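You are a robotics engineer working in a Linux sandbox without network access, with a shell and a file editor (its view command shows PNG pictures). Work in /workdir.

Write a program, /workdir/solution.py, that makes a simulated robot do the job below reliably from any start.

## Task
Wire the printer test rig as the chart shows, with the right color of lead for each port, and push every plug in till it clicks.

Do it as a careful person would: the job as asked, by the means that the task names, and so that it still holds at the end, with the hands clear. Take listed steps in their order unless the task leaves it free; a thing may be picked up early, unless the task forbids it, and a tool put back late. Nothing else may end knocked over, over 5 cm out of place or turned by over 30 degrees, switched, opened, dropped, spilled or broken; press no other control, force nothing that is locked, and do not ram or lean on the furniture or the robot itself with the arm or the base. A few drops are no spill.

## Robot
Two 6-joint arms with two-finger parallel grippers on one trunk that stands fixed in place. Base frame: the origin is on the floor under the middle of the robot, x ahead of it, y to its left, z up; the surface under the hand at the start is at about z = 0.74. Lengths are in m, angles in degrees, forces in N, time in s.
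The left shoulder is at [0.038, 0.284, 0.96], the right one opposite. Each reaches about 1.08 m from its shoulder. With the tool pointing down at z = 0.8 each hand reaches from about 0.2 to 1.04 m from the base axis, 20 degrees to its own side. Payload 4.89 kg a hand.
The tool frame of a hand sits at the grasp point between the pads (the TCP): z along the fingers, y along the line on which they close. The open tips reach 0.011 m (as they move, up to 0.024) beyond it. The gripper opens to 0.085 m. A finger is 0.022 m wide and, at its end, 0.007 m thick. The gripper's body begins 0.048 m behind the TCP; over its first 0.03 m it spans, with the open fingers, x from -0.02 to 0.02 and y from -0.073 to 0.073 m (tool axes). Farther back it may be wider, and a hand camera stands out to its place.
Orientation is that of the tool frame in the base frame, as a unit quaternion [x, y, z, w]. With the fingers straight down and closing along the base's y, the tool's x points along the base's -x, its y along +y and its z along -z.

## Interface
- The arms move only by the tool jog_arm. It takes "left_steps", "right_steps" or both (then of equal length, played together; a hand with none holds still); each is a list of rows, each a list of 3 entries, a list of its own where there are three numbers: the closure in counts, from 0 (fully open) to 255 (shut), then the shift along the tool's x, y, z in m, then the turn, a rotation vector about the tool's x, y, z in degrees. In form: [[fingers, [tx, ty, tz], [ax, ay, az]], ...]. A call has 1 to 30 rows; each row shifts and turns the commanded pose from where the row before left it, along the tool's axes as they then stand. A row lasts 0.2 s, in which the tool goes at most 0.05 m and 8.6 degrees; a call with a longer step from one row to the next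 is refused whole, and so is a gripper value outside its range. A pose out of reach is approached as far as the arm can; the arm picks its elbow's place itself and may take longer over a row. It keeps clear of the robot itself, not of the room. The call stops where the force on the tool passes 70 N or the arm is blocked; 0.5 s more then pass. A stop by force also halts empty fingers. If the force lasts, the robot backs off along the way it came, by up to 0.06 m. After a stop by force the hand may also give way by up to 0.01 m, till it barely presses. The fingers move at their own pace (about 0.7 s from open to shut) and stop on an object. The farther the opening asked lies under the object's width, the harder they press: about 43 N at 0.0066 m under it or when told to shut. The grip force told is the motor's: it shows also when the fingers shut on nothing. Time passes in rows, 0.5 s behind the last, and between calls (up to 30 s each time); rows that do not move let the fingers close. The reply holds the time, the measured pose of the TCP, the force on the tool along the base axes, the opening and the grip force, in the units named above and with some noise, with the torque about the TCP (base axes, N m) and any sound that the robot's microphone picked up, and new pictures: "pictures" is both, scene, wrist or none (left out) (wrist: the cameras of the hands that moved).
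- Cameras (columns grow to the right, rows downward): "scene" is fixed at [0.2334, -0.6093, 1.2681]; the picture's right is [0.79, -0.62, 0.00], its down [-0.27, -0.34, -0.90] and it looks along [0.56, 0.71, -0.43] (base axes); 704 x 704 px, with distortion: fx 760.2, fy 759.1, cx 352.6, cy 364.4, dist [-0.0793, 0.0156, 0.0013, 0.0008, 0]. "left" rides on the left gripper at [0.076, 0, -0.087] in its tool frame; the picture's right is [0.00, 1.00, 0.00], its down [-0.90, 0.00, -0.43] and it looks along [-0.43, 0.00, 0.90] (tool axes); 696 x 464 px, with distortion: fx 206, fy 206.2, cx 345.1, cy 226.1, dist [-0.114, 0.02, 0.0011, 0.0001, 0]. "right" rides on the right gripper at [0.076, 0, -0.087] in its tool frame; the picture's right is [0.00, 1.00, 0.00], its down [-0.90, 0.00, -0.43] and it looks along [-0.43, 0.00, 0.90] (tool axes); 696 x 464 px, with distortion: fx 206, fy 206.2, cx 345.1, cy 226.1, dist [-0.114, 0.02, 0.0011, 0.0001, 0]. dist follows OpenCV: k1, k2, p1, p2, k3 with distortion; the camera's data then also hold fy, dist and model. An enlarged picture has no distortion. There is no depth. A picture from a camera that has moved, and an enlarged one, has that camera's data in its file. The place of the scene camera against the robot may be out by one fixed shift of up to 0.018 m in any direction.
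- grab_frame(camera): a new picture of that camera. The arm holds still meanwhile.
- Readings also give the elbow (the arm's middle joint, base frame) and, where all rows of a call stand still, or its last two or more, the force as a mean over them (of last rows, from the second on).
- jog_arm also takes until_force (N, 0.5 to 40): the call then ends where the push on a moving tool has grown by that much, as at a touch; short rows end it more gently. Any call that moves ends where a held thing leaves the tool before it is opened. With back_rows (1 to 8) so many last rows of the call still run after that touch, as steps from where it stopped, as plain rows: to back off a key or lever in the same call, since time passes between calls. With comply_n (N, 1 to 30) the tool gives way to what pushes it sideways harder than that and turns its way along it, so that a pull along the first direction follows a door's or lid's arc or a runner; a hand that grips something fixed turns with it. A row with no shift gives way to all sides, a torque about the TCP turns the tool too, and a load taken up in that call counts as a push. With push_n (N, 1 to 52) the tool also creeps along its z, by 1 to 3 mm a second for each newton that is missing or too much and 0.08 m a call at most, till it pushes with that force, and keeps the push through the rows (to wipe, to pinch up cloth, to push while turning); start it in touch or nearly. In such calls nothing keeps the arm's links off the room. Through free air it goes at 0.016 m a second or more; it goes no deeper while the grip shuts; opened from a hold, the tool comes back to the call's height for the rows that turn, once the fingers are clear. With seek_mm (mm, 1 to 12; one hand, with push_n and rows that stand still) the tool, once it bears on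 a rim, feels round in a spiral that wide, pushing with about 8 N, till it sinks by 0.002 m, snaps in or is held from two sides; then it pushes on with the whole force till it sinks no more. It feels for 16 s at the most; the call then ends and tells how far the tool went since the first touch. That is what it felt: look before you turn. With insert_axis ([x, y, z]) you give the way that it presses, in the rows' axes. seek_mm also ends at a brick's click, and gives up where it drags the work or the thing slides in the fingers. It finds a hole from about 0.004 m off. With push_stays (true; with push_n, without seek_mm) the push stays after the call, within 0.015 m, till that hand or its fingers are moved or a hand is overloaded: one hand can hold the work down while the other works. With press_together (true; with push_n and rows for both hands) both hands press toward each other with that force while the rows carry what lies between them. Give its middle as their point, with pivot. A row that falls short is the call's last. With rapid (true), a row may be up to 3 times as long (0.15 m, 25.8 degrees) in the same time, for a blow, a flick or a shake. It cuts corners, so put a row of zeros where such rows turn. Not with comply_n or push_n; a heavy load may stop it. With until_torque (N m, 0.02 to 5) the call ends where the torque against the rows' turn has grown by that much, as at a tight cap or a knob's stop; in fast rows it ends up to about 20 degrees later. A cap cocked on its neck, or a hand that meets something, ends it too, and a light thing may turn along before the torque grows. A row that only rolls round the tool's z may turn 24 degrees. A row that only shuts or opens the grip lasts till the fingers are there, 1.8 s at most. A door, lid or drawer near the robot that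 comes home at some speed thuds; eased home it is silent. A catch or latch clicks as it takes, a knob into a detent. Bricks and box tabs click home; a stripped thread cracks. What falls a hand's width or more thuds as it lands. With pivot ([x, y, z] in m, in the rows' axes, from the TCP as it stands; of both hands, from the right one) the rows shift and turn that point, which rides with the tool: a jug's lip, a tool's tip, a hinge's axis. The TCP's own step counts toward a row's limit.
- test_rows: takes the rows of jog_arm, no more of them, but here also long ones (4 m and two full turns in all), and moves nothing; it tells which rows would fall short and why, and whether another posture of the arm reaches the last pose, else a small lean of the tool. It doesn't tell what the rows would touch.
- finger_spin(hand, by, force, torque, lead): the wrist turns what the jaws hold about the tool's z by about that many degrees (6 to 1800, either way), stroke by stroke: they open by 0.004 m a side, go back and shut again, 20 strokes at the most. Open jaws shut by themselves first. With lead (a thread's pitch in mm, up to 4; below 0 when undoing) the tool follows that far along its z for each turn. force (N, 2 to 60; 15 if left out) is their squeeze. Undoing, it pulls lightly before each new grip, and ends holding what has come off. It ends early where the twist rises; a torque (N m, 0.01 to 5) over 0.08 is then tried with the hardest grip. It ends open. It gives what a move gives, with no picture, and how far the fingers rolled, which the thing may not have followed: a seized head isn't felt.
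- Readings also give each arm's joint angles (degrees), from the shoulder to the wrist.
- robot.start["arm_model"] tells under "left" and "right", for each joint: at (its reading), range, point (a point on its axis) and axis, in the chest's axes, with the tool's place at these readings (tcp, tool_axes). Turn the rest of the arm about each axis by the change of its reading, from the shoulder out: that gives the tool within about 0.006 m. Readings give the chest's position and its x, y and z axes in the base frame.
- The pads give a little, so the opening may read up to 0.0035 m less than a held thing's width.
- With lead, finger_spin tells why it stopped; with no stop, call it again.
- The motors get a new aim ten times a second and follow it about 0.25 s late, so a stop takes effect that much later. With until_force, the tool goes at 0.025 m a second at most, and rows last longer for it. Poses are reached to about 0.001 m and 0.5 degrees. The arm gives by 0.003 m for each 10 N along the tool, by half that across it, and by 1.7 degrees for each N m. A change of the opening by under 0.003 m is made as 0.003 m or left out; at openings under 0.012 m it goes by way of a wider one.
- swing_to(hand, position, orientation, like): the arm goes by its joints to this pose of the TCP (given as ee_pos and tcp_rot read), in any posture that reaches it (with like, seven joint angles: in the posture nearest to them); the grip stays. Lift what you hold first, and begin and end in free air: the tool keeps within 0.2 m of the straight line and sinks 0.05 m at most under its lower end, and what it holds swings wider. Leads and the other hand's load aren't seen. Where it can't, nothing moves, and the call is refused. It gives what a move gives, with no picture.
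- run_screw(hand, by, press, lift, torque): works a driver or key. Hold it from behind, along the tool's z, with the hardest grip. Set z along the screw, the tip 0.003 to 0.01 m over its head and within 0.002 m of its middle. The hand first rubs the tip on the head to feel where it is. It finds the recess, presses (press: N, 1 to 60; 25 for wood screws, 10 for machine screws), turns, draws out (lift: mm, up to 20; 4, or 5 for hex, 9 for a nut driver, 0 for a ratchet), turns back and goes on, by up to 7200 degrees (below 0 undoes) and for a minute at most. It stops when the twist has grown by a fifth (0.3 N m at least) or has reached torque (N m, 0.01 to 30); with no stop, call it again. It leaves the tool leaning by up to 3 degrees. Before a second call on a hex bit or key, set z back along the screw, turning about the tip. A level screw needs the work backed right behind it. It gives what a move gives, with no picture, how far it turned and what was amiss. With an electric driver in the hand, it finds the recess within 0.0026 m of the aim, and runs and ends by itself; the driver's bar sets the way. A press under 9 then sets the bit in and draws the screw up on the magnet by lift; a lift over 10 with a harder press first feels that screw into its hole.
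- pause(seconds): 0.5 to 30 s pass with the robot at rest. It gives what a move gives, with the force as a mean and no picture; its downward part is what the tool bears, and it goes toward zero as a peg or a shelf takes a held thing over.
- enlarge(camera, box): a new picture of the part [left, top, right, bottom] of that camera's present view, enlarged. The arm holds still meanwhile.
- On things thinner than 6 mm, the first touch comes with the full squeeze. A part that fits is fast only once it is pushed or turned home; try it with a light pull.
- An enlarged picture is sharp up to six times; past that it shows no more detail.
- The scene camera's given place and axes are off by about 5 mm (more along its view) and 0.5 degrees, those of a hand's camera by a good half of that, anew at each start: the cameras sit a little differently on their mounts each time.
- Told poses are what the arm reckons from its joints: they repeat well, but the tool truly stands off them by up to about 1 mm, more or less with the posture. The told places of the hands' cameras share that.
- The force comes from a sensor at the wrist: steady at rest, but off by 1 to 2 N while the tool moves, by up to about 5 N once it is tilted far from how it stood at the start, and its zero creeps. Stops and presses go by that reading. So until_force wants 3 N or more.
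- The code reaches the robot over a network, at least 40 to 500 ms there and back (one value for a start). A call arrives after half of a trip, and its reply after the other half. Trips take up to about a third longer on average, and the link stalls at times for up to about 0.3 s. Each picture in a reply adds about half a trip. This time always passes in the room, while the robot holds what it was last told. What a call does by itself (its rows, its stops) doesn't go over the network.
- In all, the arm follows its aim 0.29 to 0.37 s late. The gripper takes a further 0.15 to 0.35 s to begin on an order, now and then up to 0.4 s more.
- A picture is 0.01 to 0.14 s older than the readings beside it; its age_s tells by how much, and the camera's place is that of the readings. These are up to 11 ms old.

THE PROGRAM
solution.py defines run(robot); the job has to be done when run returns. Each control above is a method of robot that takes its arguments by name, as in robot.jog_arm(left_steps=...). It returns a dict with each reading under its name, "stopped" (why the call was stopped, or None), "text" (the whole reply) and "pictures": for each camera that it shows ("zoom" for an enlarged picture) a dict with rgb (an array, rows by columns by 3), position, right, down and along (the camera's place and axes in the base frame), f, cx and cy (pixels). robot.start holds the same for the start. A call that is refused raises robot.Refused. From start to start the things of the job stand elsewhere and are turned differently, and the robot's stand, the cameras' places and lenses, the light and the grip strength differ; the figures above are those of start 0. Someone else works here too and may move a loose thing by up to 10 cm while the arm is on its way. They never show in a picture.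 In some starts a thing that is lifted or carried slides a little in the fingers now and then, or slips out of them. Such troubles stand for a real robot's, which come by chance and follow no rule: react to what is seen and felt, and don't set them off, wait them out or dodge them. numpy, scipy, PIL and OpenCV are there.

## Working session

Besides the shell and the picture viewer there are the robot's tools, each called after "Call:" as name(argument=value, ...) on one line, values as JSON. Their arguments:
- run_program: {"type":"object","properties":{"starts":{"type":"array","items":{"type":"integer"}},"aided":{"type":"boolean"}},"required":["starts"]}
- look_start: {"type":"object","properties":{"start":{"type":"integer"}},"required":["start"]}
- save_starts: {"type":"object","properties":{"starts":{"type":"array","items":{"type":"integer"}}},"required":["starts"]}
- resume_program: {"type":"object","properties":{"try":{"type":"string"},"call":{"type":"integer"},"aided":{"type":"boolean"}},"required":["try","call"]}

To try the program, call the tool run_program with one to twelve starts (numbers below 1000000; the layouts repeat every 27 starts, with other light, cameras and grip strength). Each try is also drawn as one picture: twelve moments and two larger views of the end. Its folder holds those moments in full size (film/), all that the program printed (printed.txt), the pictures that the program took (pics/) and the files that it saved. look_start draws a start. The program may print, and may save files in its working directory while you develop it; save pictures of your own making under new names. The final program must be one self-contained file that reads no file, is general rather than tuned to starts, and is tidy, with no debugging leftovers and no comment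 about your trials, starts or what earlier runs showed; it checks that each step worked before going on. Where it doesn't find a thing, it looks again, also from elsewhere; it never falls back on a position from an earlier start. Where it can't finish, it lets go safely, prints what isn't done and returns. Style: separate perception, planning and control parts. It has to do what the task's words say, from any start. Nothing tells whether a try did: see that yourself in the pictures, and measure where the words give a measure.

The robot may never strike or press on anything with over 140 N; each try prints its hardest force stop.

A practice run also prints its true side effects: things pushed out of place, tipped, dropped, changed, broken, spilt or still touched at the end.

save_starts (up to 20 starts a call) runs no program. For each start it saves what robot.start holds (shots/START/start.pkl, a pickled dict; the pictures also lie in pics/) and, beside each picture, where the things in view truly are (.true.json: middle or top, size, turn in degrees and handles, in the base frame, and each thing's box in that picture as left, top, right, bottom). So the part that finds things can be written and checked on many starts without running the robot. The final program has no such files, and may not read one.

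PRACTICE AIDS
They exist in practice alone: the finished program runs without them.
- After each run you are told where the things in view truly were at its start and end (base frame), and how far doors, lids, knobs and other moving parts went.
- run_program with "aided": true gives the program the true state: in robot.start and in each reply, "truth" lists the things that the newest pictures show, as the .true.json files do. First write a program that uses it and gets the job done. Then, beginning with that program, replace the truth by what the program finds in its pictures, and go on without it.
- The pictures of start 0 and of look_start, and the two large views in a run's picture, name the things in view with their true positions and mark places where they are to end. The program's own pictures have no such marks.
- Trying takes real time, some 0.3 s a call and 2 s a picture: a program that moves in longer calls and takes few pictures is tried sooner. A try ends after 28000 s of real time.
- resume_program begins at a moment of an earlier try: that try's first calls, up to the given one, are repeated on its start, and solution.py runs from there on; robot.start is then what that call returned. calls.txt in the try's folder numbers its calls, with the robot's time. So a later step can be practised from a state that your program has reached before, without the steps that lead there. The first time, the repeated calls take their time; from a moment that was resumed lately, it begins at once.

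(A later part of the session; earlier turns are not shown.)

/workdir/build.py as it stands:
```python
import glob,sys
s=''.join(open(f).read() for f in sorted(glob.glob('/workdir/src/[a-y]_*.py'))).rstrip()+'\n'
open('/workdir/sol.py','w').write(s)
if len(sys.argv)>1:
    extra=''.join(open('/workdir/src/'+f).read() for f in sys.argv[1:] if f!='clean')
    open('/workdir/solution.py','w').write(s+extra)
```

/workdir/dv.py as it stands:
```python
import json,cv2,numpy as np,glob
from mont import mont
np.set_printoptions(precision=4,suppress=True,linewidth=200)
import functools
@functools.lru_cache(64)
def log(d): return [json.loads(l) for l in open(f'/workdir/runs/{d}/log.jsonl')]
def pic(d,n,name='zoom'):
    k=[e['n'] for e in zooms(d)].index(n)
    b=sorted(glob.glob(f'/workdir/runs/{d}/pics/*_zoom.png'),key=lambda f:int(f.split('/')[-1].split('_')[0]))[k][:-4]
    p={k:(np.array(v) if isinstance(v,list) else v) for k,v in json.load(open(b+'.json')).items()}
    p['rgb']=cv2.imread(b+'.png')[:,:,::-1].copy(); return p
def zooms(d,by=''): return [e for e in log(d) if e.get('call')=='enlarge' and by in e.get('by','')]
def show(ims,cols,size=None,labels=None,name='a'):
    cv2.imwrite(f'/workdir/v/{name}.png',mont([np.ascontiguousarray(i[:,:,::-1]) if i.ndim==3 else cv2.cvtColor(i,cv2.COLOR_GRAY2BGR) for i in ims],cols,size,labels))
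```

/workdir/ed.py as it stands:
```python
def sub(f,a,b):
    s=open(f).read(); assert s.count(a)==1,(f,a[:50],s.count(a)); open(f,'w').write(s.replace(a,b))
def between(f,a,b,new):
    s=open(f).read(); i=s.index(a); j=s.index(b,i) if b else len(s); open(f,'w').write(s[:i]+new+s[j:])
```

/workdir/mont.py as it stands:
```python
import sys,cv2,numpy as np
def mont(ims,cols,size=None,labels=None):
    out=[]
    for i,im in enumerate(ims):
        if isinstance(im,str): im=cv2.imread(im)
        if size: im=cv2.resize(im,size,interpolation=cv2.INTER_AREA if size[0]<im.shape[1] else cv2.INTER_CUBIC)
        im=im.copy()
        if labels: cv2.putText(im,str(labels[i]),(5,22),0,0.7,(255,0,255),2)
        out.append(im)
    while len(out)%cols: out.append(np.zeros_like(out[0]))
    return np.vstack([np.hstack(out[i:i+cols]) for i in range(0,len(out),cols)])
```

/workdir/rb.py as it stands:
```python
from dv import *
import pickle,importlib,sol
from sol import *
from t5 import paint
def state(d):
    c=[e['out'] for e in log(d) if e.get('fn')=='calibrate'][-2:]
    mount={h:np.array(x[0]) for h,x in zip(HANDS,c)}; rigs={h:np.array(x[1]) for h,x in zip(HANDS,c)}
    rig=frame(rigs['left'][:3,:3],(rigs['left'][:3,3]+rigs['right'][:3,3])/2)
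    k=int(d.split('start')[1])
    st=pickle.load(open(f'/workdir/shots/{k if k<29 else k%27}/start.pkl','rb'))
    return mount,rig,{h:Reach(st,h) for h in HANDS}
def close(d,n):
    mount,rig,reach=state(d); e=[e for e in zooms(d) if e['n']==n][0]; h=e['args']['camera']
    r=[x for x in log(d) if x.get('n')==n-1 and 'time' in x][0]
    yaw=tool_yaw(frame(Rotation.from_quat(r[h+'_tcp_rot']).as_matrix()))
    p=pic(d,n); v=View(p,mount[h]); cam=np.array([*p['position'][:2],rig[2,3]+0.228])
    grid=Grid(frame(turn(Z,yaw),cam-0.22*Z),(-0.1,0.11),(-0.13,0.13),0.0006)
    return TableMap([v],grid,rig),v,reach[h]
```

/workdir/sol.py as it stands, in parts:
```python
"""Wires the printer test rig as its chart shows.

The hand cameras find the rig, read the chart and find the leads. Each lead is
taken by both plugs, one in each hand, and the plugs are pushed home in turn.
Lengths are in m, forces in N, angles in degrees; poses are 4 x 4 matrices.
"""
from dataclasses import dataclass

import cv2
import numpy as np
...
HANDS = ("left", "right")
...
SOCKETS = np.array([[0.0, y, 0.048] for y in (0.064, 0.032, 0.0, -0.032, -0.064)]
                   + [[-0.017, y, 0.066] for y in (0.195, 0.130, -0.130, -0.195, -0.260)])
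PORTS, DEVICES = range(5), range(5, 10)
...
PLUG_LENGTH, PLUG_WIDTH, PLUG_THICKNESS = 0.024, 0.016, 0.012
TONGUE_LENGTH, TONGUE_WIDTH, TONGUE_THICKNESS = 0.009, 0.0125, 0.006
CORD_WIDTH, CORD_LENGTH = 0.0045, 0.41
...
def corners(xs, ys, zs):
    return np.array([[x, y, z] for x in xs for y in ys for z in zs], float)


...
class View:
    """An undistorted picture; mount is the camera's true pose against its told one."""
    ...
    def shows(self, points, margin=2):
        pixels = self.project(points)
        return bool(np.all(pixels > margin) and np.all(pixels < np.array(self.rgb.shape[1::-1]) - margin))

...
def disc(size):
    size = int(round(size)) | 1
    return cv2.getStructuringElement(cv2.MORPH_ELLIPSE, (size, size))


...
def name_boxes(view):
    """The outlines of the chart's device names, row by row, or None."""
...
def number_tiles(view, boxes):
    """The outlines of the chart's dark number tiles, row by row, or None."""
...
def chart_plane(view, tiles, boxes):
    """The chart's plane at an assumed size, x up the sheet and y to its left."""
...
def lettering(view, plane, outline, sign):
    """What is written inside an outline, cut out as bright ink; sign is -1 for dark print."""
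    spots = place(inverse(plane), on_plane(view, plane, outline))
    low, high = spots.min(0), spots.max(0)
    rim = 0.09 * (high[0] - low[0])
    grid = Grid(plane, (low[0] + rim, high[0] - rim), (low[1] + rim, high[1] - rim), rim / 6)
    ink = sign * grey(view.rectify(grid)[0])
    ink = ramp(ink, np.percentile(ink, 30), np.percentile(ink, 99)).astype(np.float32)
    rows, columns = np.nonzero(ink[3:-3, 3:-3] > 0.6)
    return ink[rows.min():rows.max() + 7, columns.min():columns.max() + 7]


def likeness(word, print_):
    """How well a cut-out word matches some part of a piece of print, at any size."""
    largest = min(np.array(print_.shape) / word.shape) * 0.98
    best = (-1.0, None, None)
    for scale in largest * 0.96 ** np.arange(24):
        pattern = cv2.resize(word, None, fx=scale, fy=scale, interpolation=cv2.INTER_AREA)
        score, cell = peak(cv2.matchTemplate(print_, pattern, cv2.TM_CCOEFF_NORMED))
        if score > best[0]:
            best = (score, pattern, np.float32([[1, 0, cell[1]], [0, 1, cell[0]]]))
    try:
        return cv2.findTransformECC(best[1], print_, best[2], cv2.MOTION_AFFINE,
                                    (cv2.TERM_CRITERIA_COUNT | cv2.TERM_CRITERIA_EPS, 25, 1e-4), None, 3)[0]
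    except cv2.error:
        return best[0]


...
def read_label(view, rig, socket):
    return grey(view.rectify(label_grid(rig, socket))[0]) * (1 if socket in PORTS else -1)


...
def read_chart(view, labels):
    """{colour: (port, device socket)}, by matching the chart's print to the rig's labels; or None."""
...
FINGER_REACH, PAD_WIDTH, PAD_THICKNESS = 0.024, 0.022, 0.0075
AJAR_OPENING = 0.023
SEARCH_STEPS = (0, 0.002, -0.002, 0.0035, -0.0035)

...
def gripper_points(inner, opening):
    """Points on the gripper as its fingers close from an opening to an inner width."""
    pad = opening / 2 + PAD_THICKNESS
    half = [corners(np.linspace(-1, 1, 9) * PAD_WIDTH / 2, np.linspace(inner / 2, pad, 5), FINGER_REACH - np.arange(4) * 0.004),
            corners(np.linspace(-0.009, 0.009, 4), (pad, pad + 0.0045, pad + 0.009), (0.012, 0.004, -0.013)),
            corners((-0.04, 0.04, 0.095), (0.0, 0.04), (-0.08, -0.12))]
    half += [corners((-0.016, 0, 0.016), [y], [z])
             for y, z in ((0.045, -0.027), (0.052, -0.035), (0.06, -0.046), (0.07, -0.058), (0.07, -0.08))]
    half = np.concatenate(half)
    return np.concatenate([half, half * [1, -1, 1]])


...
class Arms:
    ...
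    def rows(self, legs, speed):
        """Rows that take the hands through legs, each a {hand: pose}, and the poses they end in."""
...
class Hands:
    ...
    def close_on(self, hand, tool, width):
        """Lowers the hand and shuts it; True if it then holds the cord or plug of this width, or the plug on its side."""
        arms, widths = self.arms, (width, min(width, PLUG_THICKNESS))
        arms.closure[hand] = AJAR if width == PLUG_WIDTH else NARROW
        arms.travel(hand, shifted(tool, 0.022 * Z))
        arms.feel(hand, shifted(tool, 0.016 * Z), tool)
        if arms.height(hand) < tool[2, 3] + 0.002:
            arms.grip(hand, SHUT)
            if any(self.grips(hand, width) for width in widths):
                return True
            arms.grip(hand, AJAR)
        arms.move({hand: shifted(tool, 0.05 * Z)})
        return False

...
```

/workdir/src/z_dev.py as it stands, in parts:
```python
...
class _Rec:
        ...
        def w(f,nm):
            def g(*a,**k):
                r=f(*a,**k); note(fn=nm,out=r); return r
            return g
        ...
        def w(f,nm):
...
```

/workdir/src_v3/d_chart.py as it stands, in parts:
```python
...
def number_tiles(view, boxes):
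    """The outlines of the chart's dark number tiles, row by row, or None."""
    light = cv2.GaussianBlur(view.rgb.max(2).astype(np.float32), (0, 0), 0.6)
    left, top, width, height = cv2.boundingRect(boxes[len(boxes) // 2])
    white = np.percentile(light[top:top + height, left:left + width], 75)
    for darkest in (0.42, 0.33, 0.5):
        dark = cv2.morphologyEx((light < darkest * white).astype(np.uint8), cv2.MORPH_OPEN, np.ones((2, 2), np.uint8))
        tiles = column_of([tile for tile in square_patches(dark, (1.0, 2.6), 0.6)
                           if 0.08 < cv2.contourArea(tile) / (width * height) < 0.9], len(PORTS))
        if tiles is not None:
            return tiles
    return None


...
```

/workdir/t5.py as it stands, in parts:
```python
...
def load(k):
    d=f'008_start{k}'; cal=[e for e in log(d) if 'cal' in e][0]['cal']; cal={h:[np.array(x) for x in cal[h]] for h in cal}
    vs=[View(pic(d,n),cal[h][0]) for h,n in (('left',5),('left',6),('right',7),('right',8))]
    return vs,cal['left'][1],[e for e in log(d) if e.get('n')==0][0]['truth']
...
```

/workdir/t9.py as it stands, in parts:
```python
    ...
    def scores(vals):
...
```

```bash
cd /workdir && cp -r src src_v4 && cat ed.py && python build.py && awk 'length>120{print FILENAME": "FNR": "length}' src/[a-y]_*.py; python -m pyflakes sol.py 2>&1 | head; python - <<'E'
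import re,ast
s=open('/workdir/sol.py').read()
t=ast.parse(s)
names=set()
for n in ast.walk(t):
    if isinstance(n,(ast.FunctionDef,ast.ClassDef)): names.add(n.name)
    if isinstance(n,ast.Name) and isinstance(n.ctx,ast.Store): names.add(n.id)
    if isinstance(n,ast.Attribute) and isinstance(n.ctx,ast.Store): names.add(n.attr)
    if isinstance(n,ast.alias): names.add(n.name)
    if isinstance(n,ast.arg): names.add(n.arg)
for n in sorted(names):
    if len(re.findall(r'\b'+re.escape(n)+r'\b',s))<2: print('unused',n)
E
python - <<'E'
import json,glob
f=glob.glob('/workdir/shots/0/pics/*scene*.true.json')+glob.glob('/workdir/shots/0/*scene*.true.json')
print(f)
d=json.load(open(f[0])); 
for t in (d if isinstance(d,list) else d.get('things',d)): print(str(t)[:200])
E
```

```text
def sub(f,a,b):
    s=open(f).read(); assert s.count(a)==1,(f,a[:50],s.count(a)); open(f,'w').write(s.replace(a,b))
def between(f,a,b,new):
    s=open(f).read(); i=s.index(a); j=s.index(b,i) if b else len(s); open(f,'w').write(s[:i]+new+s[j:])
src/h_plan.py: 64: 128
src/o_hands.py: 40: 122
python3.13: No module named pyflakes
unused TONGUE_THICKNESS
unused dataclass
unused numpy
['/workdir/shots/0/pics/000_scene.true.json']
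{'name': 'motor lead', 'centre': [0.734, -0.03, 0.743], 'corners': [[0.737, -0.236, 0.746], [0.733, 0.176, 0.746], [0.733, 0.176, 0.746], [0.737, -0.236, 0.746]], 'top_z': 0.746, 'box': [286, 402, 515
{'name': 'motor plug', 'centre': [0.733, 0.193, 0.746], 'size': [0.016, 0.012, 0.039], 'yaw': 1.0, 'tilt': 90, 'foot_top_z': [0.74, 0.752], 'box': [268, 391, 288, 407]}
{'name': 'motor plug', 'centre': [0.738, -0.254, 0.746], 'size': [0.016, 0.012, 0.039], 'yaw': -177.0, 'tilt': 90, 'foot_top_z': [0.74, 0.752], 'box': [514, 548, 550, 575]}
{'name': 'motor lead', 'centre': [0.785, -0.058, 0.743], 'corners': [[0.812, -0.261, 0.746], [0.773, 0.147, 0.746], [0.773, 0.147, 0.746], [0.812, -0.261, 0.746]], 'top_z': 0.746, 'box': [321, 401, 58
{'name': 'motor plug', 'centre': [0.772, 0.164, 0.746], 'size': [0.016, 0.012, 0.039], 'yaw': 3.0, 'tilt': 90, 'foot_top_z': [0.74, 0.752], 'box': [302, 390, 324, 406]}
{'name': 'motor plug', 'centre': [0.814, -0.279, 0.746], 'size': [0.016, 0.012, 0.039], 'yaw': -174.0, 'tilt': 90, 'foot_top_z': [0.74, 0.752], 'box': [578, 530, 617, 555]}
{'name': 'motor lead', 'centre': [0.672, 0.035, 0.743], 'corners': [[0.673, -0.171, 0.746], [0.67, 0.241, 0.746], [0.67, 0.241, 0.746], [0.673, -0.171, 0.746]], 'top_z': 0.746, 'box': [223, 399, 426, 
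{'name': 'motor plug', 'centre': [0.67, 0.258, 0.746], 'size': [0.016, 0.012, 0.039], 'yaw': 0.0, 'tilt': 90, 'foot_top_z': [0.74, 0.752], 'box': [207, 387, 226, 402]}
{'name': 'motor plug', 'centre': [0.673, -0.189, 0.746], 'size': [0.016, 0.012, 0.039], 'yaw': -180.0, 'tilt': 90, 'foot_top_z': [0.74, 0.752], 'box': [423, 542, 457, 569]}
{'name': 'motor lead', 'centre': [0.817, -0.008, 0.743], 'corners': [[0.808, 0.196, 0.746], [0.808, 0.196, 0.746], [0.786, -0.208, 0.747], [0.786, -0.208, 0.747]], 'top_z': 0.747, 'box': [321, 383, 52
{'name': 'motor plug', 'centre': [0.806, 0.214, 0.746], 'size': [0.016, 0.012, 0.039], 'yaw': 5.0, 'tilt': 90, 'foot_top_z': [0.74, 0.752], 'box': [301, 371, 323, 386]}
{'name': 'motor plug', 'centre': [0.779, -0.224, 0.746], 'size': [0.016, 0.012, 0.039], 'yaw': 156.0, 'tilt': 88, 'foot_top_z': [0.74, 0.753], 'box': [522, 517, 548, 544]}
{'name': 'motor lead', 'centre': [0.747, 0.041, 0.743], 'corners': [[0.747, -0.165, 0.746], [0.747, 0.247, 0.746], [0.747, 0.247, 0.746], [0.747, -0.165, 0.746]], 'top_z': 0.746, 'box': [267, 382, 471
{'name': 'motor plug', 'centre': [0.747, 0.264, 0.746], 'size': [0.016, 0.012, 0.039], 'yaw': 0.0, 'tilt': 90, 'foot_top_z': [0.74, 0.752], 'box': [251, 371, 269, 385]}
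{'name': 'motor plug', 'centre': [0.747, -0.183, 0.746], 'size': [0.016, 0.012, 0.039], 'yaw': -179.0, 'tilt': 90, 'foot_top_z': [0.74, 0.752], 'box': [469, 512, 502, 536]}
{'name': 'servo', 'centre': [0.762, -0.36, 0.749], 'size': [0.054, 0.043, 0.019], 'yaw': -84.0, 'tilt': 0, 'foot_top_z': [0.74, 0.759], 'box': [605, 579, 670, 635]}
```

```bash
cd /workdir && cat > mv.py <<'E'
from dv import *
import sys
for d in sys.argv[1:]:
    L=log(d); last=None; first=True; prev=None
    for e in L:
        if e.get('leave')=='survey' and 'out' in e:
            last=e['out']
        if e.get('fn')=='close' and last:
            p=np.array(e['out'])[:3,3]; ps=[np.array(q)[:3,3] for q in last[e['colour']]]
            m=min([np.linalg.norm(p-q) for q in ps] or [9])
            if m>0.006: print(d,e['hand'],e['colour'],round(m,3),np.round(p,3))
E
python mv.py $(ls runs | grep -E '^022_'); cat runs/022_start21/calls.txt | head -40
```

```text
022_start12 right white 0.016 [ 0.733 -0.159  0.746]
022_start12 right blue 0.014 [ 0.725 -0.207  0.746]
022_start12 right yellow 0.019 [ 0.694 -0.089  0.746]
022_start12 right red 0.019 [ 0.782 -0.2    0.746]
022_start12 right green 0.019 [ 0.795 -0.102  0.746]
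022_start13 right red 0.017 [ 0.77  -0.284  0.746]
022_start13 right white 0.019 [ 0.76  -0.108  0.746]
022_start13 right yellow 0.019 [ 0.689 -0.182  0.746]
022_start13 right blue 0.018 [ 0.722 -0.269  0.746]
022_start14 right yellow 0.019 [ 0.63  -0.243  0.746]
022_start14 right blue 0.018 [ 0.669 -0.361  0.746]
022_start14 right white 0.018 [ 0.696 -0.257  0.746]
022_start15 right blue 0.015 [ 0.673 -0.064  0.746]
022_start15 right white 0.018 [ 0.686 -0.142  0.746]
022_start16 right yellow 0.019 [ 0.648 -0.11   0.746]
022_start16 right blue 0.018 [ 0.682 -0.241  0.746]
022_start16 right red 0.016 [ 0.751 -0.241  0.746]
022_start16 right green 0.015 [ 0.756 -0.169  0.746]
022_start17 right white 0.02 [ 0.75  -0.164  0.747]
022_start17 right yellow 0.02 [ 0.691 -0.136  0.747]
022_start17 right blue 0.019 [ 0.694 -0.228  0.747]
022_start17 right green 0.02 [ 0.802 -0.106  0.747]
022_start18 right yellow 0.017 [ 0.676 -0.188  0.747]
022_start18 right red 0.032 [ 0.787 -0.243  0.747]
022_start18 right white 0.019 [ 0.754 -0.087  0.747]
022_start19 right blue 0.018 [ 0.711 -0.286  0.746]
022_start19 right yellow 0.018 [ 0.672 -0.213  0.746]
022_start20 right yellow 0.018 [ 0.62  -0.264  0.746]
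022_start20 right blue 0.017 [ 0.673 -0.343  0.746]
022_start20 right white 0.019 [ 0.7   -0.227  0.746]
022_start20 right red 0.018 [ 0.731 -0.299  0.746]
022_start21 right yellow 0.02 [ 0.619 -0.041  0.746]
022_start21 right blue 0.02 [ 0.669 -0.151  0.746]
022_start21 right white 0.018 [ 0.702 -0.125  0.746]
022_start21 right red 0.008 [ 0.772 -0.189  0.746]
022_start22 right yellow 0.018 [ 0.631 -0.174  0.746]
022_start22 right white 0.018 [ 0.691 -0.158  0.746]
022_start22 right blue 0.018 [ 0.649 -0.233  0.746]
022_start22 right red 0.016 [ 0.767 -0.258  0.746]
022_start23 right yellow 0.019 [ 0.641 -0.242  0.747]
022_start23 right blue 0.017 [ 0.697 -0.418  0.747]
022_start23 right red 0.018 [ 0.748 -0.412  0.747]
022_start23 right green 0.018 [ 0.756 -0.317  0.747]
1 2.3 s jog_arm
2 3.4 s pause
3 3.4 s enlarge
4 3.5 s enlarge
5 6.3 s jog_arm
6 7.4 s pause
7 7.5 s enlarge
8 7.5 s enlarge
9 9.6 s jog_arm
10 10.7 s pause
11 10.7 s enlarge
12 10.8 s enlarge
13 12.7 s jog_arm
14 13.8 s pause
15 13.8 s enlarge
16 13.9 s enlarge
17 15.7 s jog_arm
18 16.7 s pause
19 16.8 s enlarge
20 16.9 s enlarge
21 19.6 s jog_arm
22 20.7 s pause
23 20.8 s enlarge
24 20.9 s enlarge
25 24.2 s jog_arm
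26 25.2 s pause
27 25.3 s enlarge
28 25.4 s enlarge
29 25.5 s enlarge
30 25.6 s enlarge
31 30.6 s jog_arm
32 31.7 s pause
33 31.7 s enlarge
34 34.3 s jog_arm
35 36.2 s jog_arm
36 37.5 s jog_arm
37 40.1 s jog_arm
38 42.5 s jog_arm
39 43.6 s pause
40 43.6 s enlarge
```

```bash
cd /workdir && grep -v 'R(' /tmp/ins.txt | cut -c1-200; grep -o ' T[-0-9.]*n\?' /tmp/ins.txt | sed 's/ T//' | sort -n | uniq -c | awk '{printf "%s:%s ",$2,$1}'
```

```text
020/1 #213 r9 a plug slipped from the right hand
020/3 #232 r9 a plug slipped from the right hand
020/5 #345 r0 a plug slipped from the right hand
020/6 #158 r0 a plug slipped from the right hand
021/10 #440 l3 a move was cut short (stopped in row 6 (left hand): the held thing left the tool; the commanded pose is now the measured one)
5.8:1 6.0:2 6.1:2 6.2:3 6.3:1 6.4:2 6.5:2 6.6:4 6.7:5 6.8:3 6.9:1 7.0:6 7.1:5 7.2:3 7.3:1 7.4:3 7.5:3 7.6:12 7.7:9 7.8:6 7.9:7 8.0:5 8.1:7 8.2:7 8.3:7 8.4:1 8.5:6 8.6:5 8.7:7 8.8:6 8.9:8 9.0:8 9.1:6 9.2:5 9.3:7 9.4:3 9.5:1 9.6:3 9.7:1 9.8:1 9.9:1 10.0:2 10.1:4 10.3:2 10.6:1 10.7:1 10.8:1 11.1:1 
```

```bash
cd /workdir && python - <<'E'
from ed import *
A='src/a_geom.py'
between(A,'"""Wires the printer','import cv2','''"""Wires the printer test rig as its chart shows.

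The hand cameras find the rig, read the chart and find the leads. Each lead is
taken by both plugs, one in each hand. Where a plug lies too crowded for that,
the lead is held up by its other end and the plug is taken as it hangs. The
plugs are then pushed into their sockets in turn, each till it clicks.
Lengths are in m, forces in N, angles in degrees; poses are 4 x 4 matrices.
"""
''')
sub(A,'TONGUE_LENGTH, TONGUE_WIDTH, TONGUE_THICKNESS = 0.009, 0.0125, 0.006','TONGUE_LENGTH, TONGUE_WIDTH = 0.009, 0.0125')
H='src/h_plan.py'
sub(H,'SEARCH_STEPS = (0, 0.002, -0.002, 0.0035, -0.0035)','SEARCH_STEPS = (0, -0.002, 0.002, -0.0035, 0.0035)')
sub(H,'''    half = [corners(np.linspace(-1, 1, 9) * PAD_WIDTH / 2, np.linspace(inner / 2, pad, 5), FINGER_REACH - np.arange(4) * 0.004),
''','''    half = [corners(np.linspace(-1, 1, 9) * PAD_WIDTH / 2, np.linspace(inner / 2, pad, 5),
                    FINGER_REACH - np.arange(4) * 0.004),
''')
O='src/o_hands.py'
sub(O,'"""Lowers the hand and shuts it; True if it then holds the cord or plug of this width, or the plug on its side."""',
      '"""Lowers the hand and shuts it; True if it then holds a cord or plug of this width, or a plug on its side."""')
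D='src/d_chart.py'
sub(D,'''    rows, columns = np.nonzero(ink[3:-3, 3:-3] > 0.6)
    return ink[rows.min():rows.max() + 7, columns.min():columns.max() + 7]
''','''    rows, columns = np.nonzero(ink[3:-3, 3:-3] > 0.6)
    return ink[rows.min():rows.max() + 7, columns.min():columns.max() + 7] if len(rows) else ink
''')
sub(D,'''        pattern = cv2.resize(word, None, fx=scale, fy=scale, interpolation=cv2.INTER_AREA)
''','''        size = np.maximum(np.round(scale * np.array(word.shape[::-1])), 2).astype(int)
        pattern = cv2.resize(word, size.tolist(), interpolation=cv2.INTER_AREA)
''')
E
python build.py; grep -n -B3 -A4 '^# -----' sol.py | grep -v '^--$' | awk -F'[-:]' '{print}' | head -150
```

```text
11-from scipy.optimize import least_squares, linear_sum_assignment, minimize
12-from scipy.spatial.transform import Rotation
13-
14:# ----------------------------------------------------------------------------
15-# Geometry and the shapes of the parts
16:# ----------------------------------------------------------------------------
17-
18-HANDS = ("left", "right")
19-SIDE = {"left": 1, "right": -1}
20-OTHER = {"left": "right", "right": "left"}
90-    return turn(Z, yaw) @ turn(Y, -tilt) @ TOOL_DOWN
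91-
92-
93:# ----------------------------------------------------------------------------
94-# Perception: pictures
95:# ----------------------------------------------------------------------------
96-
97-HUES = {"red": 355, "yellow": 52, "green": 135, "blue": 222}
98-COLOURS = (*HUES, "white")
99-
193-    return float(scores[tuple(spot)]), fine
194-
195-
196:# ----------------------------------------------------------------------------
197-# Perception: the rig
198:# ----------------------------------------------------------------------------
199-
200-def socket_scores(view, grid):
201-    """For each cell, how much it looks like the middle of an empty socket's top."""
202-    half = (np.array(SOCKET_SIZE) / 2 / grid.step).astype(int) - 1
267-    return unpack(values) if np.median(np.abs(fit.fun)) < 2.5 else None
268-
269-
270:# ----------------------------------------------------------------------------
271-# Perception: the chart
272:# ----------------------------------------------------------------------------
273-
274-def square_patches(mask, elongation, fullness):
275-    """The outlines of a mask's four-cornered patches."""
276-    contours, tree = cv2.findContours(mask.astype(np.uint8), cv2.RETR_CCOMP, cv2.CHAIN_APPROX_NONE)
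436-    return {COLOURS[colour]: (PORTS[port], DEVICES[device]) for colour, port, device in zip(*pairings)}
437-
438-
439:# ----------------------------------------------------------------------------
440-# Perception: the leads on the table
441:# ----------------------------------------------------------------------------
442-
443-def colour_maps(image, table, step):
444-    """For each colour, how well each cell fits it; table marks cells that are mostly bare table."""
445-    image = cv2.GaussianBlur(image.astype(np.float32), (0, 0), 0.0005 / step)
583-        return cv2.dilate(heights, disc(0.003 / step))
584-
585-
586:# ----------------------------------------------------------------------------
587-# Perception: a plug that hangs in the air
588:# ----------------------------------------------------------------------------
589-
590-PLUG_SOLIDS = (corners((-0.0223, 0.0004), (-0.008, 0.008), (-0.0061, 0.0061)),
591-               corners((0, 0.0087), (-0.0064, 0.0064), (-0.0032, 0.0032)),
592-               np.array([turn(X, angle) @ (x, radius, 0) for angle in range(0, 360, 45)
663-        inside, size = self.cover(plug)
664-        return plug if np.mean(inside / size) > 0.7 else None
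665-
666:# ----------------------------------------------------------------------------
667-# Planning
668:# ----------------------------------------------------------------------------
669-
670-FINGER_REACH, PAD_WIDTH, PAD_THICKNESS = 0.024, 0.022, 0.0075
671-AJAR_OPENING = 0.023
672-SEARCH_STEPS = (0, -0.002, 0.002, -0.0035, 0.0035)
858-    return ([frame(tool_axes(yaw, 50), goal[:3, 3]) @ frame(origin=-0.11 * Z) for yaw in yaws]
859-            + [goal @ frame(origin=-0.06 * Z)])
860-
861:# ----------------------------------------------------------------------------
862-# Control: arms and cameras
863:# ----------------------------------------------------------------------------
864-
865-ROW_TIME, MOST_ROWS = 0.2, 30
866-ARM_STIFFNESS, SCATTER = 1900, 0.0004
867-OPEN, WIDE, AJAR, NARROW, SHUT = 0, 140, 185, 219, 255
999-        return View(self.arms.call("enlarge", camera=hand, box=box)["pictures"]["zoom"], self.mount[hand])
1000-
1001-
1002:# ----------------------------------------------------------------------------
1003-# Control: looking round
1004:# ----------------------------------------------------------------------------
1005-
1006-class Scout:
1007-    """Carries the cameras to where they see the rig, the chart and the leads."""
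1008-
1120-                empty |= {socket for _, socket, _ in sight_sockets(view, rig, 0.003)}
1121-        return empty
1122-
1123:# ----------------------------------------------------------------------------
1124-# Control: handling the leads
1125:# ----------------------------------------------------------------------------
1126-
1127-class Hands:
1128-    """Takes plugs from the table, carries them and lays them down.
1129-
1412-        self.plugged.discard(socket)
1413-
1414-
1415:# ----------------------------------------------------------------------------
1416-# Control: the job
1417:# ----------------------------------------------------------------------------
1418-
1419-def insist(step, *arguments):
1420-    """Tries a step up to three times."""
1421-    for _ in range(3):
```

```bash
cd /workdir && grep -l read_chart *.py; cat sv.py; ls t*.py
```

```text
mkres.py
sol.py
solution.py
t2.py
t3.py
from rb import *
import sys
def surveys(d):
    mount,rig,reach=state(d); L=log(d); out=[]; cur=None; truth=None
    for e in L:
        if e.get('enter')=='survey': cur=(e['a'],[])
        if cur and e.get('call')=='enlarge': cur[1].append(e)
        if e.get('leave')=='survey' and cur:
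            if len(cur[1])==4: out.append(cur)
            cur=None
    for a,zs in out:
        back,aside=(list(a)+[0.11,0.0][len(a):])
        views=[View(pic(d,z['n']),mount[z['args']['camera']]) for z in zs]
        middle=aside-0.02; xs=(-back-0.2,-back+0.08)
        tp=[t for z in zs for t in z.get('truth') or [] if t['name']=='motor plug']
        yield zs[0]['n'],views,Grid(shifted(rig,0.006*Z),xs,(middle-0.52,middle+0.52),0.001),rig,tp
if __name__=='__main__':
    for d in sys.argv[1:]:
        for n,views,grid,rig,tp in surveys(d):
            T=TableMap(views,grid,rig); s=''
            for c in COLOURS:
                for p in T.plugs[c]:
                    sc=T.match(c,place(p,-X*0.012)*[1,1,0]+[0,0,grid.plane[2,3]],heading(p),0.002)[0]
                    dist=min([np.linalg.norm(np.array(t['centre'])[:2]-place(p,[-0.011,0,0])[:2]) for t in tp] or [9])
                    if dist>0.012: s+=f' FALSE {c} {sc:.2f} {np.round(p[:2,3]-rig[:2,3],2)}'
                    elif sc<0.85: s+=f' low {c} {sc:.2f}'
            found=[place(p,[-0.011,0,0])[:2] for c in COLOURS for p in T.plugs[c]]
            miss={tuple(t['centre']) for t in tp if 0.7<t['centre'][2]<0.79 and min([np.linalg.norm(np.array(t['centre'])[:2]-f) for f in found] or [9])>0.012}
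            print(d,n,s,'MISSED '+str([np.round(np.array(m)-rig[:3,3],3).tolist() for m in miss]) if miss else '')
t1.py
t2.py
t20.py
t21.py
t22.py
t3.py
t4.py
t5.py
t6.py
t7.py
t8.py
t9.py
tr.py
tri.py
```

```bash
cd /workdir && for f in f_hanging h_plan n_scout; do printf '\n' >> src/$f.py; done && python build.py && cat rb.py && cat > ch.py <<'E'
from rb import *
import sys,sol
def ch(d):
    L=log(d)
    cal=[e['out'] for e in L if e.get('fn')=='calibrate'][:2]
    mount={h:np.array(c[0]) for h,c in zip(HANDS,cal)}; rigs={h:np.array(c[1]) for h,c in zip(HANDS,cal)}
    vs=zooms(d,'view_sockets')[-2:]
    views={z['args']['camera']:View(pic(d,z['n']),mount[z['args']['camera']]) for z in vs}
    hands=["left" if y >= 0 else "right" for y in SOCKETS[:, 1]]
    labels=[read_label(views[h],rigs[h],s) for s,h in enumerate(hands)]
    zs=zooms(d,'look_up_chart'); z=zs[-1]
    leads=[]; po=sol.pair_off
    def po2(scores):
        c=linear_sum_assignment(-scores)[1]; p=scores[:,c]; o=np.diag(p); leads.append((round(float(o.min()),2),round(float((o[:,None]+o-p-p.T+np.eye(5)).min()),2))); return po(scores)
    sol.pair_off=po2
    r=sol.read_chart(View(pic(d,z['n']),mount[z['args']['camera']]),labels); sol.pair_off=po
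    old=[e['out'] for e in L if e.get('fn')=='read_chart'][-1]
    print(d,len(zs),r is not None and {k:list(v) for k,v in r.items()}==old,leads)
for d in sys.argv[1:]: ch(d)
E
python ch.py $(ls runs | grep -E '^02[012]_')
```

```text
from dv import *
import pickle,importlib,sol
from sol import *
from t5 import paint
def state(d):
    c=[e['out'] for e in log(d) if e.get('fn')=='calibrate'][-2:]
    mount={h:np.array(x[0]) for h,x in zip(HANDS,c)}; rigs={h:np.array(x[1]) for h,x in zip(HANDS,c)}
    rig=frame(rigs['left'][:3,:3],(rigs['left'][:3,3]+rigs['right'][:3,3])/2)
    k=int(d.split('start')[1])
    st=pickle.load(open(f'/workdir/shots/{k if k<29 else k%27}/start.pkl','rb'))
    return mount,rig,{h:Reach(st,h) for h in HANDS}
def close(d,n):
    mount,rig,reach=state(d); e=[e for e in zooms(d) if e['n']==n][0]; h=e['args']['camera']
    r=[x for x in log(d) if x.get('n')==n-1 and 'time' in x][0]
    yaw=tool_yaw(frame(Rotation.from_quat(r[h+'_tcp_rot']).as_matrix()))
    p=pic(d,n); v=View(p,mount[h]); cam=np.array([*p['position'][:2],rig[2,3]+0.228])
    grid=Grid(frame(turn(Z,yaw),cam-0.22*Z),(-0.1,0.11),(-0.13,0.13),0.0006)
    return TableMap([v],grid,rig),v,reach[h]
020_start1 2 True [(1.0, 1.0), (0.99, 0.42), (0.97, 0.12)]
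020_start3 2 True [(1.0, 1.0), (0.98, 0.42), (0.94, 0.11)]
020_start5 2 True [(1.0, 1.0), (0.99, 0.42), (0.97, 0.11)]
020_start6 2 True [(1.0, 1.0), (0.99, 0.36), (0.96, 0.11)]
021_start10 2 True [(1.0, 1.0), (0.98, 0.42), (0.95, 0.12)]
021_start11 2 True [(1.0, 1.0), (0.85, 0.28), (0.97, 0.12)]
021_start7 2 True [(1.0, 1.0), (0.99, 0.28), (0.96, 0.11)]
021_start8 2 True [(1.0, 1.0), (0.99, 0.43), (0.97, 0.11)]
022_start12 2 True [(1.0, 1.0), (0.99, 0.43), (0.95, 0.11)]
022_start13 2 True [(1.0, 1.0), (0.99, 0.44), (0.97, 0.12)]
022_start14 2 True [(1.0, 1.0), (0.72, 0.09), (0.97, 0.11)]
022_start15 2 True [(1.0, 1.0), (0.99, 0.42), (0.94, 0.11)]
022_start16 2 True [(1.0, 1.0), (0.96, 0.43), (0.94, 0.11)]
022_start17 2 True [(1.0, 1.0), (0.99, 0.43), (0.95, 0.11)]
022_start18 2 True [(1.0, 1.0), (0.99, 0.44), (0.97, 0.12)]
022_start19 2 True [(1.0, 1.0), (0.99, 0.39), (0.96, 0.12)]
022_start20 2 True [(1.0, 1.0), (0.99, 0.44), (0.97, 0.12)]
022_start21 2 True [(1.0, 1.0), (0.99, 0.4), (0.97, 0.11)]
022_start22 2 True [(1.0, 1.0), (0.99, 0.44), (0.96, 0.11)]
022_start23 2 True [(1.0, 1.0), (0.99, 0.36), (0.96, 0.12)]
```

```bash
cd /workdir && cat > ch2.py <<'E'
from rb import *
import sys,sol
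ims=[]
for d in sys.argv[1:]:
    L=log(d)
    cal=[e['out'] for e in L if e.get('fn')=='calibrate'][:2]
    mount={h:np.array(c[0]) for h,c in zip(HANDS,cal)}; rigs={h:np.array(c[1]) for h,c in zip(HANDS,cal)}
    vs=zooms(d,'view_sockets')[-2:]
    views={z['args']['camera']:View(pic(d,z['n']),mount[z['args']['camera']]) for z in vs}
    hands=["left" if y >= 0 else "right" for y in SOCKETS[:, 1]]
    labels=[read_label(views[h],rigs[h],s) for s,h in enumerate(hands)]
    z=zooms(d,'look_up_chart')[-1]; v=View(pic(d,z['n']),mount[z['args']['camera']])
    boxes=name_boxes(v); tiles=number_tiles(v,boxes); plane=chart_plane(v,tiles,boxes)
    words=[lettering(v,plane,t,1) for t in tiles]
    print(d,[w.shape for w in words]); print(np.round([[likeness(w,labels[s]) for s in PORTS] for w in words],2))
    n=lambda a:cv2.normalize(a,None,0,255,cv2.NORM_MINMAX).astype(np.uint8)
    ims+=[n(l) for l in labels[:5]]+[n(w) for w in words]
show(ims,10,(120,120))
E
python ch2.py 022_start14 021_start11 022_start15
```

```text
022_start14 [(56, 102), (56, 84), (55, 40), (54, 41), (54, 40)]
[[0.99 0.56 0.91 0.56 0.72]
 [0.61 0.63 0.74 0.85 0.47]
 [0.75 0.73 1.   0.69 0.72]
 [0.76 0.99 0.72 0.54 0.59]
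 [1.   0.69 0.75 0.85 0.57]]
021_start11 [(55, 41), (56, 77), (55, 40), (54, 40), (54, 40)]
[[0.38 0.58 0.72 0.41 1.  ]
 [0.69 0.65 0.74 0.85 0.48]
 [0.75 0.73 0.99 0.71 0.71]
 [0.76 0.99 0.72 0.5  0.58]
 [1.   0.79 0.76 0.87 0.6 ]]
022_start15 [(55, 41), (56, 45), (55, 41), (55, 41), (55, 41)]
[[0.38 0.61 0.71 0.53 0.99]
 [0.71 0.74 0.78 0.99 0.69]
 [0.75 0.72 0.99 0.72 0.72]
 [0.77 0.99 0.74 0.55 0.56]
 [1.   0.8  0.79 0.83 0.63]]
```

View /workdir/v/a.png

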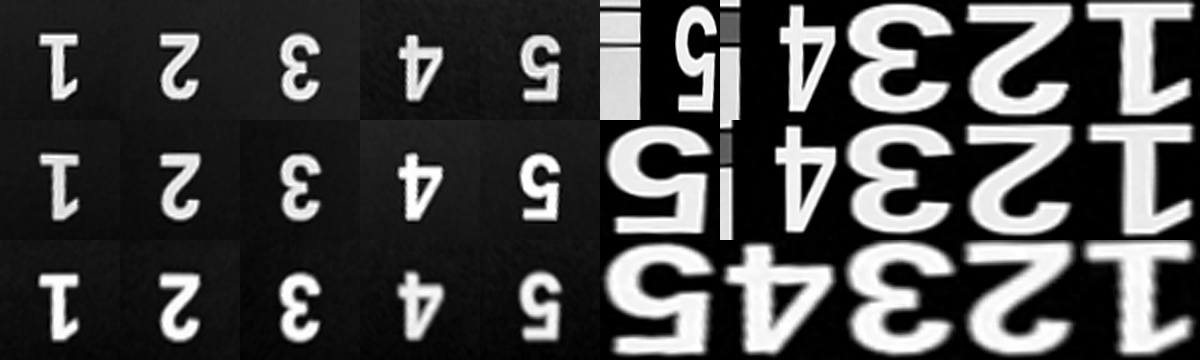

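```bash
cd /workdir && cat > ch3.py <<'E'
from rb import *
import sys,sol
ims=[]
for d in sys.argv[1:]:
    z=zooms(d,'look_up_chart')[-1]; v=View(pic(d,z['n']),np.eye(4))
    boxes=name_boxes(v); tiles=number_tiles(v,boxes)
    im=v.rgb.copy(); print(im.shape)
    cv2.polylines(im,[np.int32(t) for t in tiles+boxes],True,(255,0,255),1)
    ims.append(im)
show(ims,2)
E
python ch3.py 022_start14 021_start11
```

```text
(460, 696, 3)
(460, 696, 3)
```

View /workdir/v/a.png

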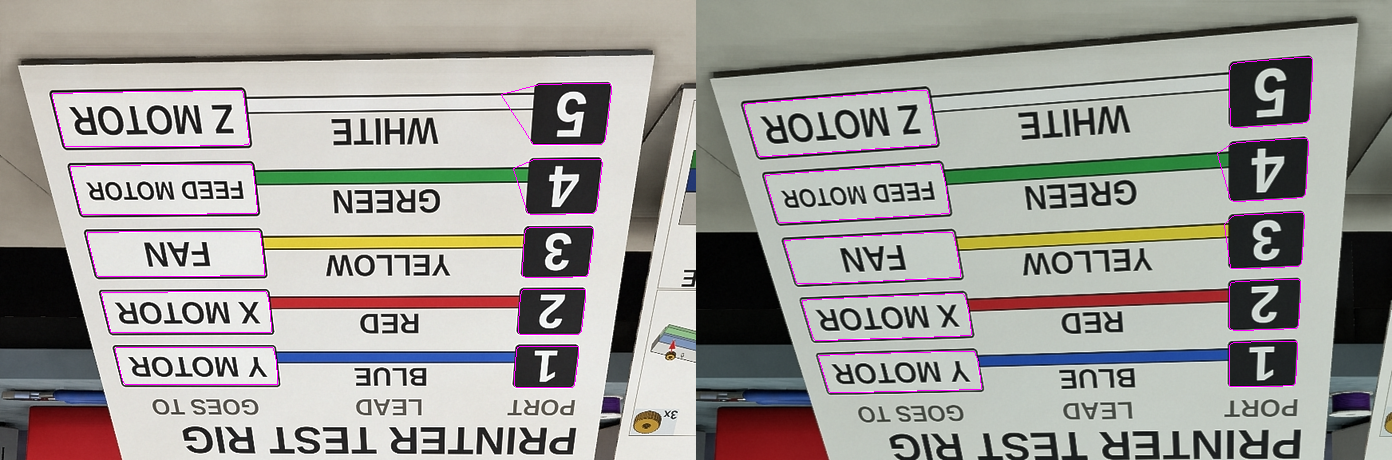

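```bash
cd /workdir && python - <<'E'
from ed import *
D='src/d_chart.py'
sub(D,'''        dark = cv2.morphologyEx((light < darkest * white).astype(np.uint8), cv2.MORPH_OPEN, np.ones((2, 2), np.uint8))
''','''        _, parts, stats, _ = cv2.connectedComponentsWithStats(np.uint8(light >= darkest * white), connectivity=4)
        dark_or_digit = np.uint8((parts == 0) | (stats[parts, cv2.CC_STAT_AREA] < 0.15 * width * height))
        dark = cv2.morphologyEx(dark_or_digit, cv2.MORPH_OPEN, disc(height / 8 + 1))
''')
E
python build.py; cat > ch.py <<'E'
from rb import *
import sys,sol
def ch(d):
    L=log(d)
    cal=[e['out'] for e in L if e.get('fn')=='calibrate'][:2]
    if len(cal)<2 or not all(cal) or not zooms(d,'look_up_chart'): return
    mount={h:np.array(c[0]) for h,c in zip(HANDS,cal)}; rigs={h:np.array(c[1]) for h,c in zip(HANDS,cal)}
    vs=zooms(d,'view_sockets')[-2:]
    views={z['args']['camera']:View(pic(d,z['n']),mount[z['args']['camera']]) for z in vs}
    hands=["left" if y >= 0 else "right" for y in SOCKETS[:, 1]]
    labels=[read_label(views[h],rigs[h],s) for s,h in enumerate(hands)]
    s=d
    for z in zooms(d,'look_up_chart')[::-1]:
        leads=[]; po=sol.pair_off
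        def po2(scores):
            c=linear_sum_assignment(-scores)[1]; p=scores[:,c]; o=np.diag(p); leads.append((round(float(o.min()),2),round(float((o[:,None]+o-p-p.T+np.eye(5)).min()),2))); return po(scores)
        sol.pair_off=po2
        r=sol.read_chart(View(pic(d,z['n']),mount[z['args']['camera']]),labels); sol.pair_off=po
        good={'blue':(0,6),'red':(1,5),'yellow':(2,9),'green':(3,8),'white':(4,7)}
        s+=f" | {None if r is None else 'ok' if r==good else 'WRONG '+str(r)} {leads}"
    print(s)
for d in sys.argv[1:]:
    try: ch(d)
    except FileNotFoundError: pass
E
python ch.py $(ls runs | grep -E '^0(1[0-9]|2[012])_') 2>&1 | cut -c1-170
```

```text
Traceback (most recent call last):
  File "/workdir/ch.py", line 23, in <module>
    try: ch(d)
         ~~^^^
  File "/workdir/ch.py", line 11, in ch
    labels=[read_label(views[h],rigs[h],s) for s,h in enumerate(hands)]
                       ~~~~~^^^
KeyError: 'left'
```

```bash
cd /workdir && sed -i 's/except FileNotFoundError: pass/except (FileNotFoundError,KeyError): pass/' ch.py && python ch.py $(ls runs | grep -E '^0(1[0-9]|2[012])_') 2>&1 | cut -c1-170
```

```text
014_start0 | ok [(1.0, 1.0), (0.98, 0.37), (0.91, 0.11)] | ok [(1.0, 1.0), (0.99, 0.33), (0.93, 0.11)]
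014_start2 | ok [(1.0, 1.0), (0.99, 0.26), (0.95, 0.11)] | ok [(1.0, 1.0), (0.98, 0.21), (0.96, 0.11)]
014_start4 | ok [(1.0, 1.0), (0.99, 0.43), (0.97, 0.12)] | ok [(1.0, 1.0), (0.99, 0.44), (0.96, 0.11)]
014_start9 | None [] | ok [(1.0, 1.0), (0.99, 0.2), (0.92, 0.07)]
015_start0 | ok [(1.0, 1.0), (0.98, 0.44), (0.91, 0.11)] | ok [(1.0, 1.0), (0.99, 0.36), (0.93, 0.11)]
017_start1 | ok [(1.0, 1.0), (0.99, 0.44), (0.97, 0.12)] | ok [(1.0, 1.0), (0.99, 0.44), (0.97, 0.12)]
017_start3 | ok [(1.0, 1.0), (0.98, 0.43), (0.94, 0.11)] | ok [(1.0, 1.0), (0.99, 0.35), (0.96, 0.12)]
017_start5 | ok [(1.0, 1.0), (0.99, 0.42), (0.97, 0.11)] | ok [(1.0, 1.0), (0.99, 0.34), (0.96, 0.12)]
017_start6 | ok [(1.0, 1.0), (0.99, 0.4), (0.96, 0.12)] | ok [(1.0, 1.0), (0.99, 0.32), (0.96, 0.12)]
018_start1 | ok [(1.0, 1.0), (0.99, 0.45), (0.97, 0.12)] | ok [(1.0, 1.0), (0.99, 0.44), (0.97, 0.11)]
018_start3 | ok [(1.0, 1.0), (0.98, 0.42), (0.95, 0.12)] | ok [(1.0, 1.0), (0.99, 0.35), (0.96, 0.12)]
018_start5 | ok [(1.0, 1.0), (1.0, 0.42), (0.97, 0.11)] | ok [(1.0, 1.0), (0.99, 0.33), (0.97, 0.11)]
018_start6 | ok [(1.0, 1.0), (0.99, 0.36), (0.96, 0.12)] | ok [(1.0, 1.0), (0.99, 0.29), (0.96, 0.12)]
019_start1 | ok [(1.0, 1.0), (0.99, 0.43), (0.97, 0.12)] | ok [(1.0, 1.0), (0.99, 0.44), (0.97, 0.11)]
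019_start3 | ok [(1.0, 1.0), (0.98, 0.43), (0.96, 0.11)] | ok [(1.0, 1.0), (0.99, 0.35), (0.96, 0.11)]
020_start1 | ok [(1.0, 1.0), (0.99, 0.44), (0.97, 0.12)] | ok [(1.0, 1.0), (0.99, 0.43), (0.97, 0.12)]
020_start3 | ok [(1.0, 1.0), (0.98, 0.43), (0.94, 0.11)] | ok [(1.0, 1.0), (0.99, 0.34), (0.95, 0.11)]
020_start5 | ok [(1.0, 1.0), (0.99, 0.44), (0.97, 0.11)] | ok [(1.0, 1.0), (0.99, 0.36), (0.96, 0.11)]
020_start6 | ok [(1.0, 1.0), (0.99, 0.36), (0.96, 0.11)] | ok [(1.0, 1.0), (0.99, 0.32), (0.96, 0.11)]
021_start10 | ok [(1.0, 1.0), (0.98, 0.43), (0.95, 0.12)] | ok [(1.0, 1.0), (0.99, 0.34), (0.97, 0.12)]
021_start11 | ok [(1.0, 1.0), (0.99, 0.35), (0.97, 0.12)] | ok [(1.0, 1.0), (0.99, 0.33), (0.96, 0.12)]
021_start7 | ok [(1.0, 1.0), (0.99, 0.27), (0.96, 0.11)] | ok [(1.0, 1.0), (0.99, 0.22), (0.96, 0.11)]
021_start8 | ok [(1.0, 1.0), (0.99, 0.36), (0.97, 0.12)] | ok [(1.0, 1.0), (0.99, 0.32), (0.97, 0.11)]
022_start12 | ok [(1.0, 1.0), (0.99, 0.37), (0.95, 0.12)] | ok [(1.0, 1.0), (0.99, 0.32), (0.96, 0.12)]
022_start13 | ok [(1.0, 1.0), (0.99, 0.27), (0.97, 0.12)] | ok [(1.0, 1.0), (0.99, 0.45), (0.96, 0.12)]
022_start14 | ok [(1.0, 1.0), (0.99, 0.44), (0.97, 0.11)] | ok [(1.0, 0.74), (0.99, 0.33), (0.97, 0.11)]
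022_start15 | ok [(1.0, 1.0), (0.98, 0.42), (0.94, 0.11)] | ok [(1.0, 1.0), (0.99, 0.34), (0.96, 0.11)]
022_start16 | ok [(1.0, 1.0), (0.97, 0.45), (0.94, 0.11)] | ok [(1.0, 1.0), (0.97, 0.45), (0.94, 0.11)]
022_start17 | ok [(1.0, 1.0), (0.99, 0.42), (0.95, 0.11)] | ok [(1.0, 1.0), (0.99, 0.33), (0.97, 0.11)]
022_start18 | ok [(1.0, 1.0), (0.99, 0.45), (0.97, 0.12)] | ok [(0.92, 1.0), (0.99, 0.43), (0.97, 0.12)]
022_start19 | ok [(1.0, 1.0), (0.99, 0.33), (0.96, 0.11)] | ok [(1.0, 1.0), (0.99, 0.31), (0.97, 0.12)]
022_start20 | ok [(1.0, 1.0), (0.99, 0.44), (0.97, 0.12)] | ok [(1.0, 1.0), (0.99, 0.31), (0.97, 0.12)]
022_start21 | ok [(1.0, 1.0), (0.99, 0.43), (0.97, 0.12)] | ok [(1.0, 1.0), (0.99, 0.37), (0.97, 0.12)]
022_start22 | ok [(1.0, 1.0), (0.99, 0.44), (0.96, 0.11)] | ok [(1.0, 1.0), (0.99, 0.37), (0.97, 0.12)]
022_start23 | ok [(1.0, 1.0), (0.99, 0.33), (0.96, 0.12)] | ok [(1.0, 1.0), (0.99, 0.3), (0.96, 0.11)]
```

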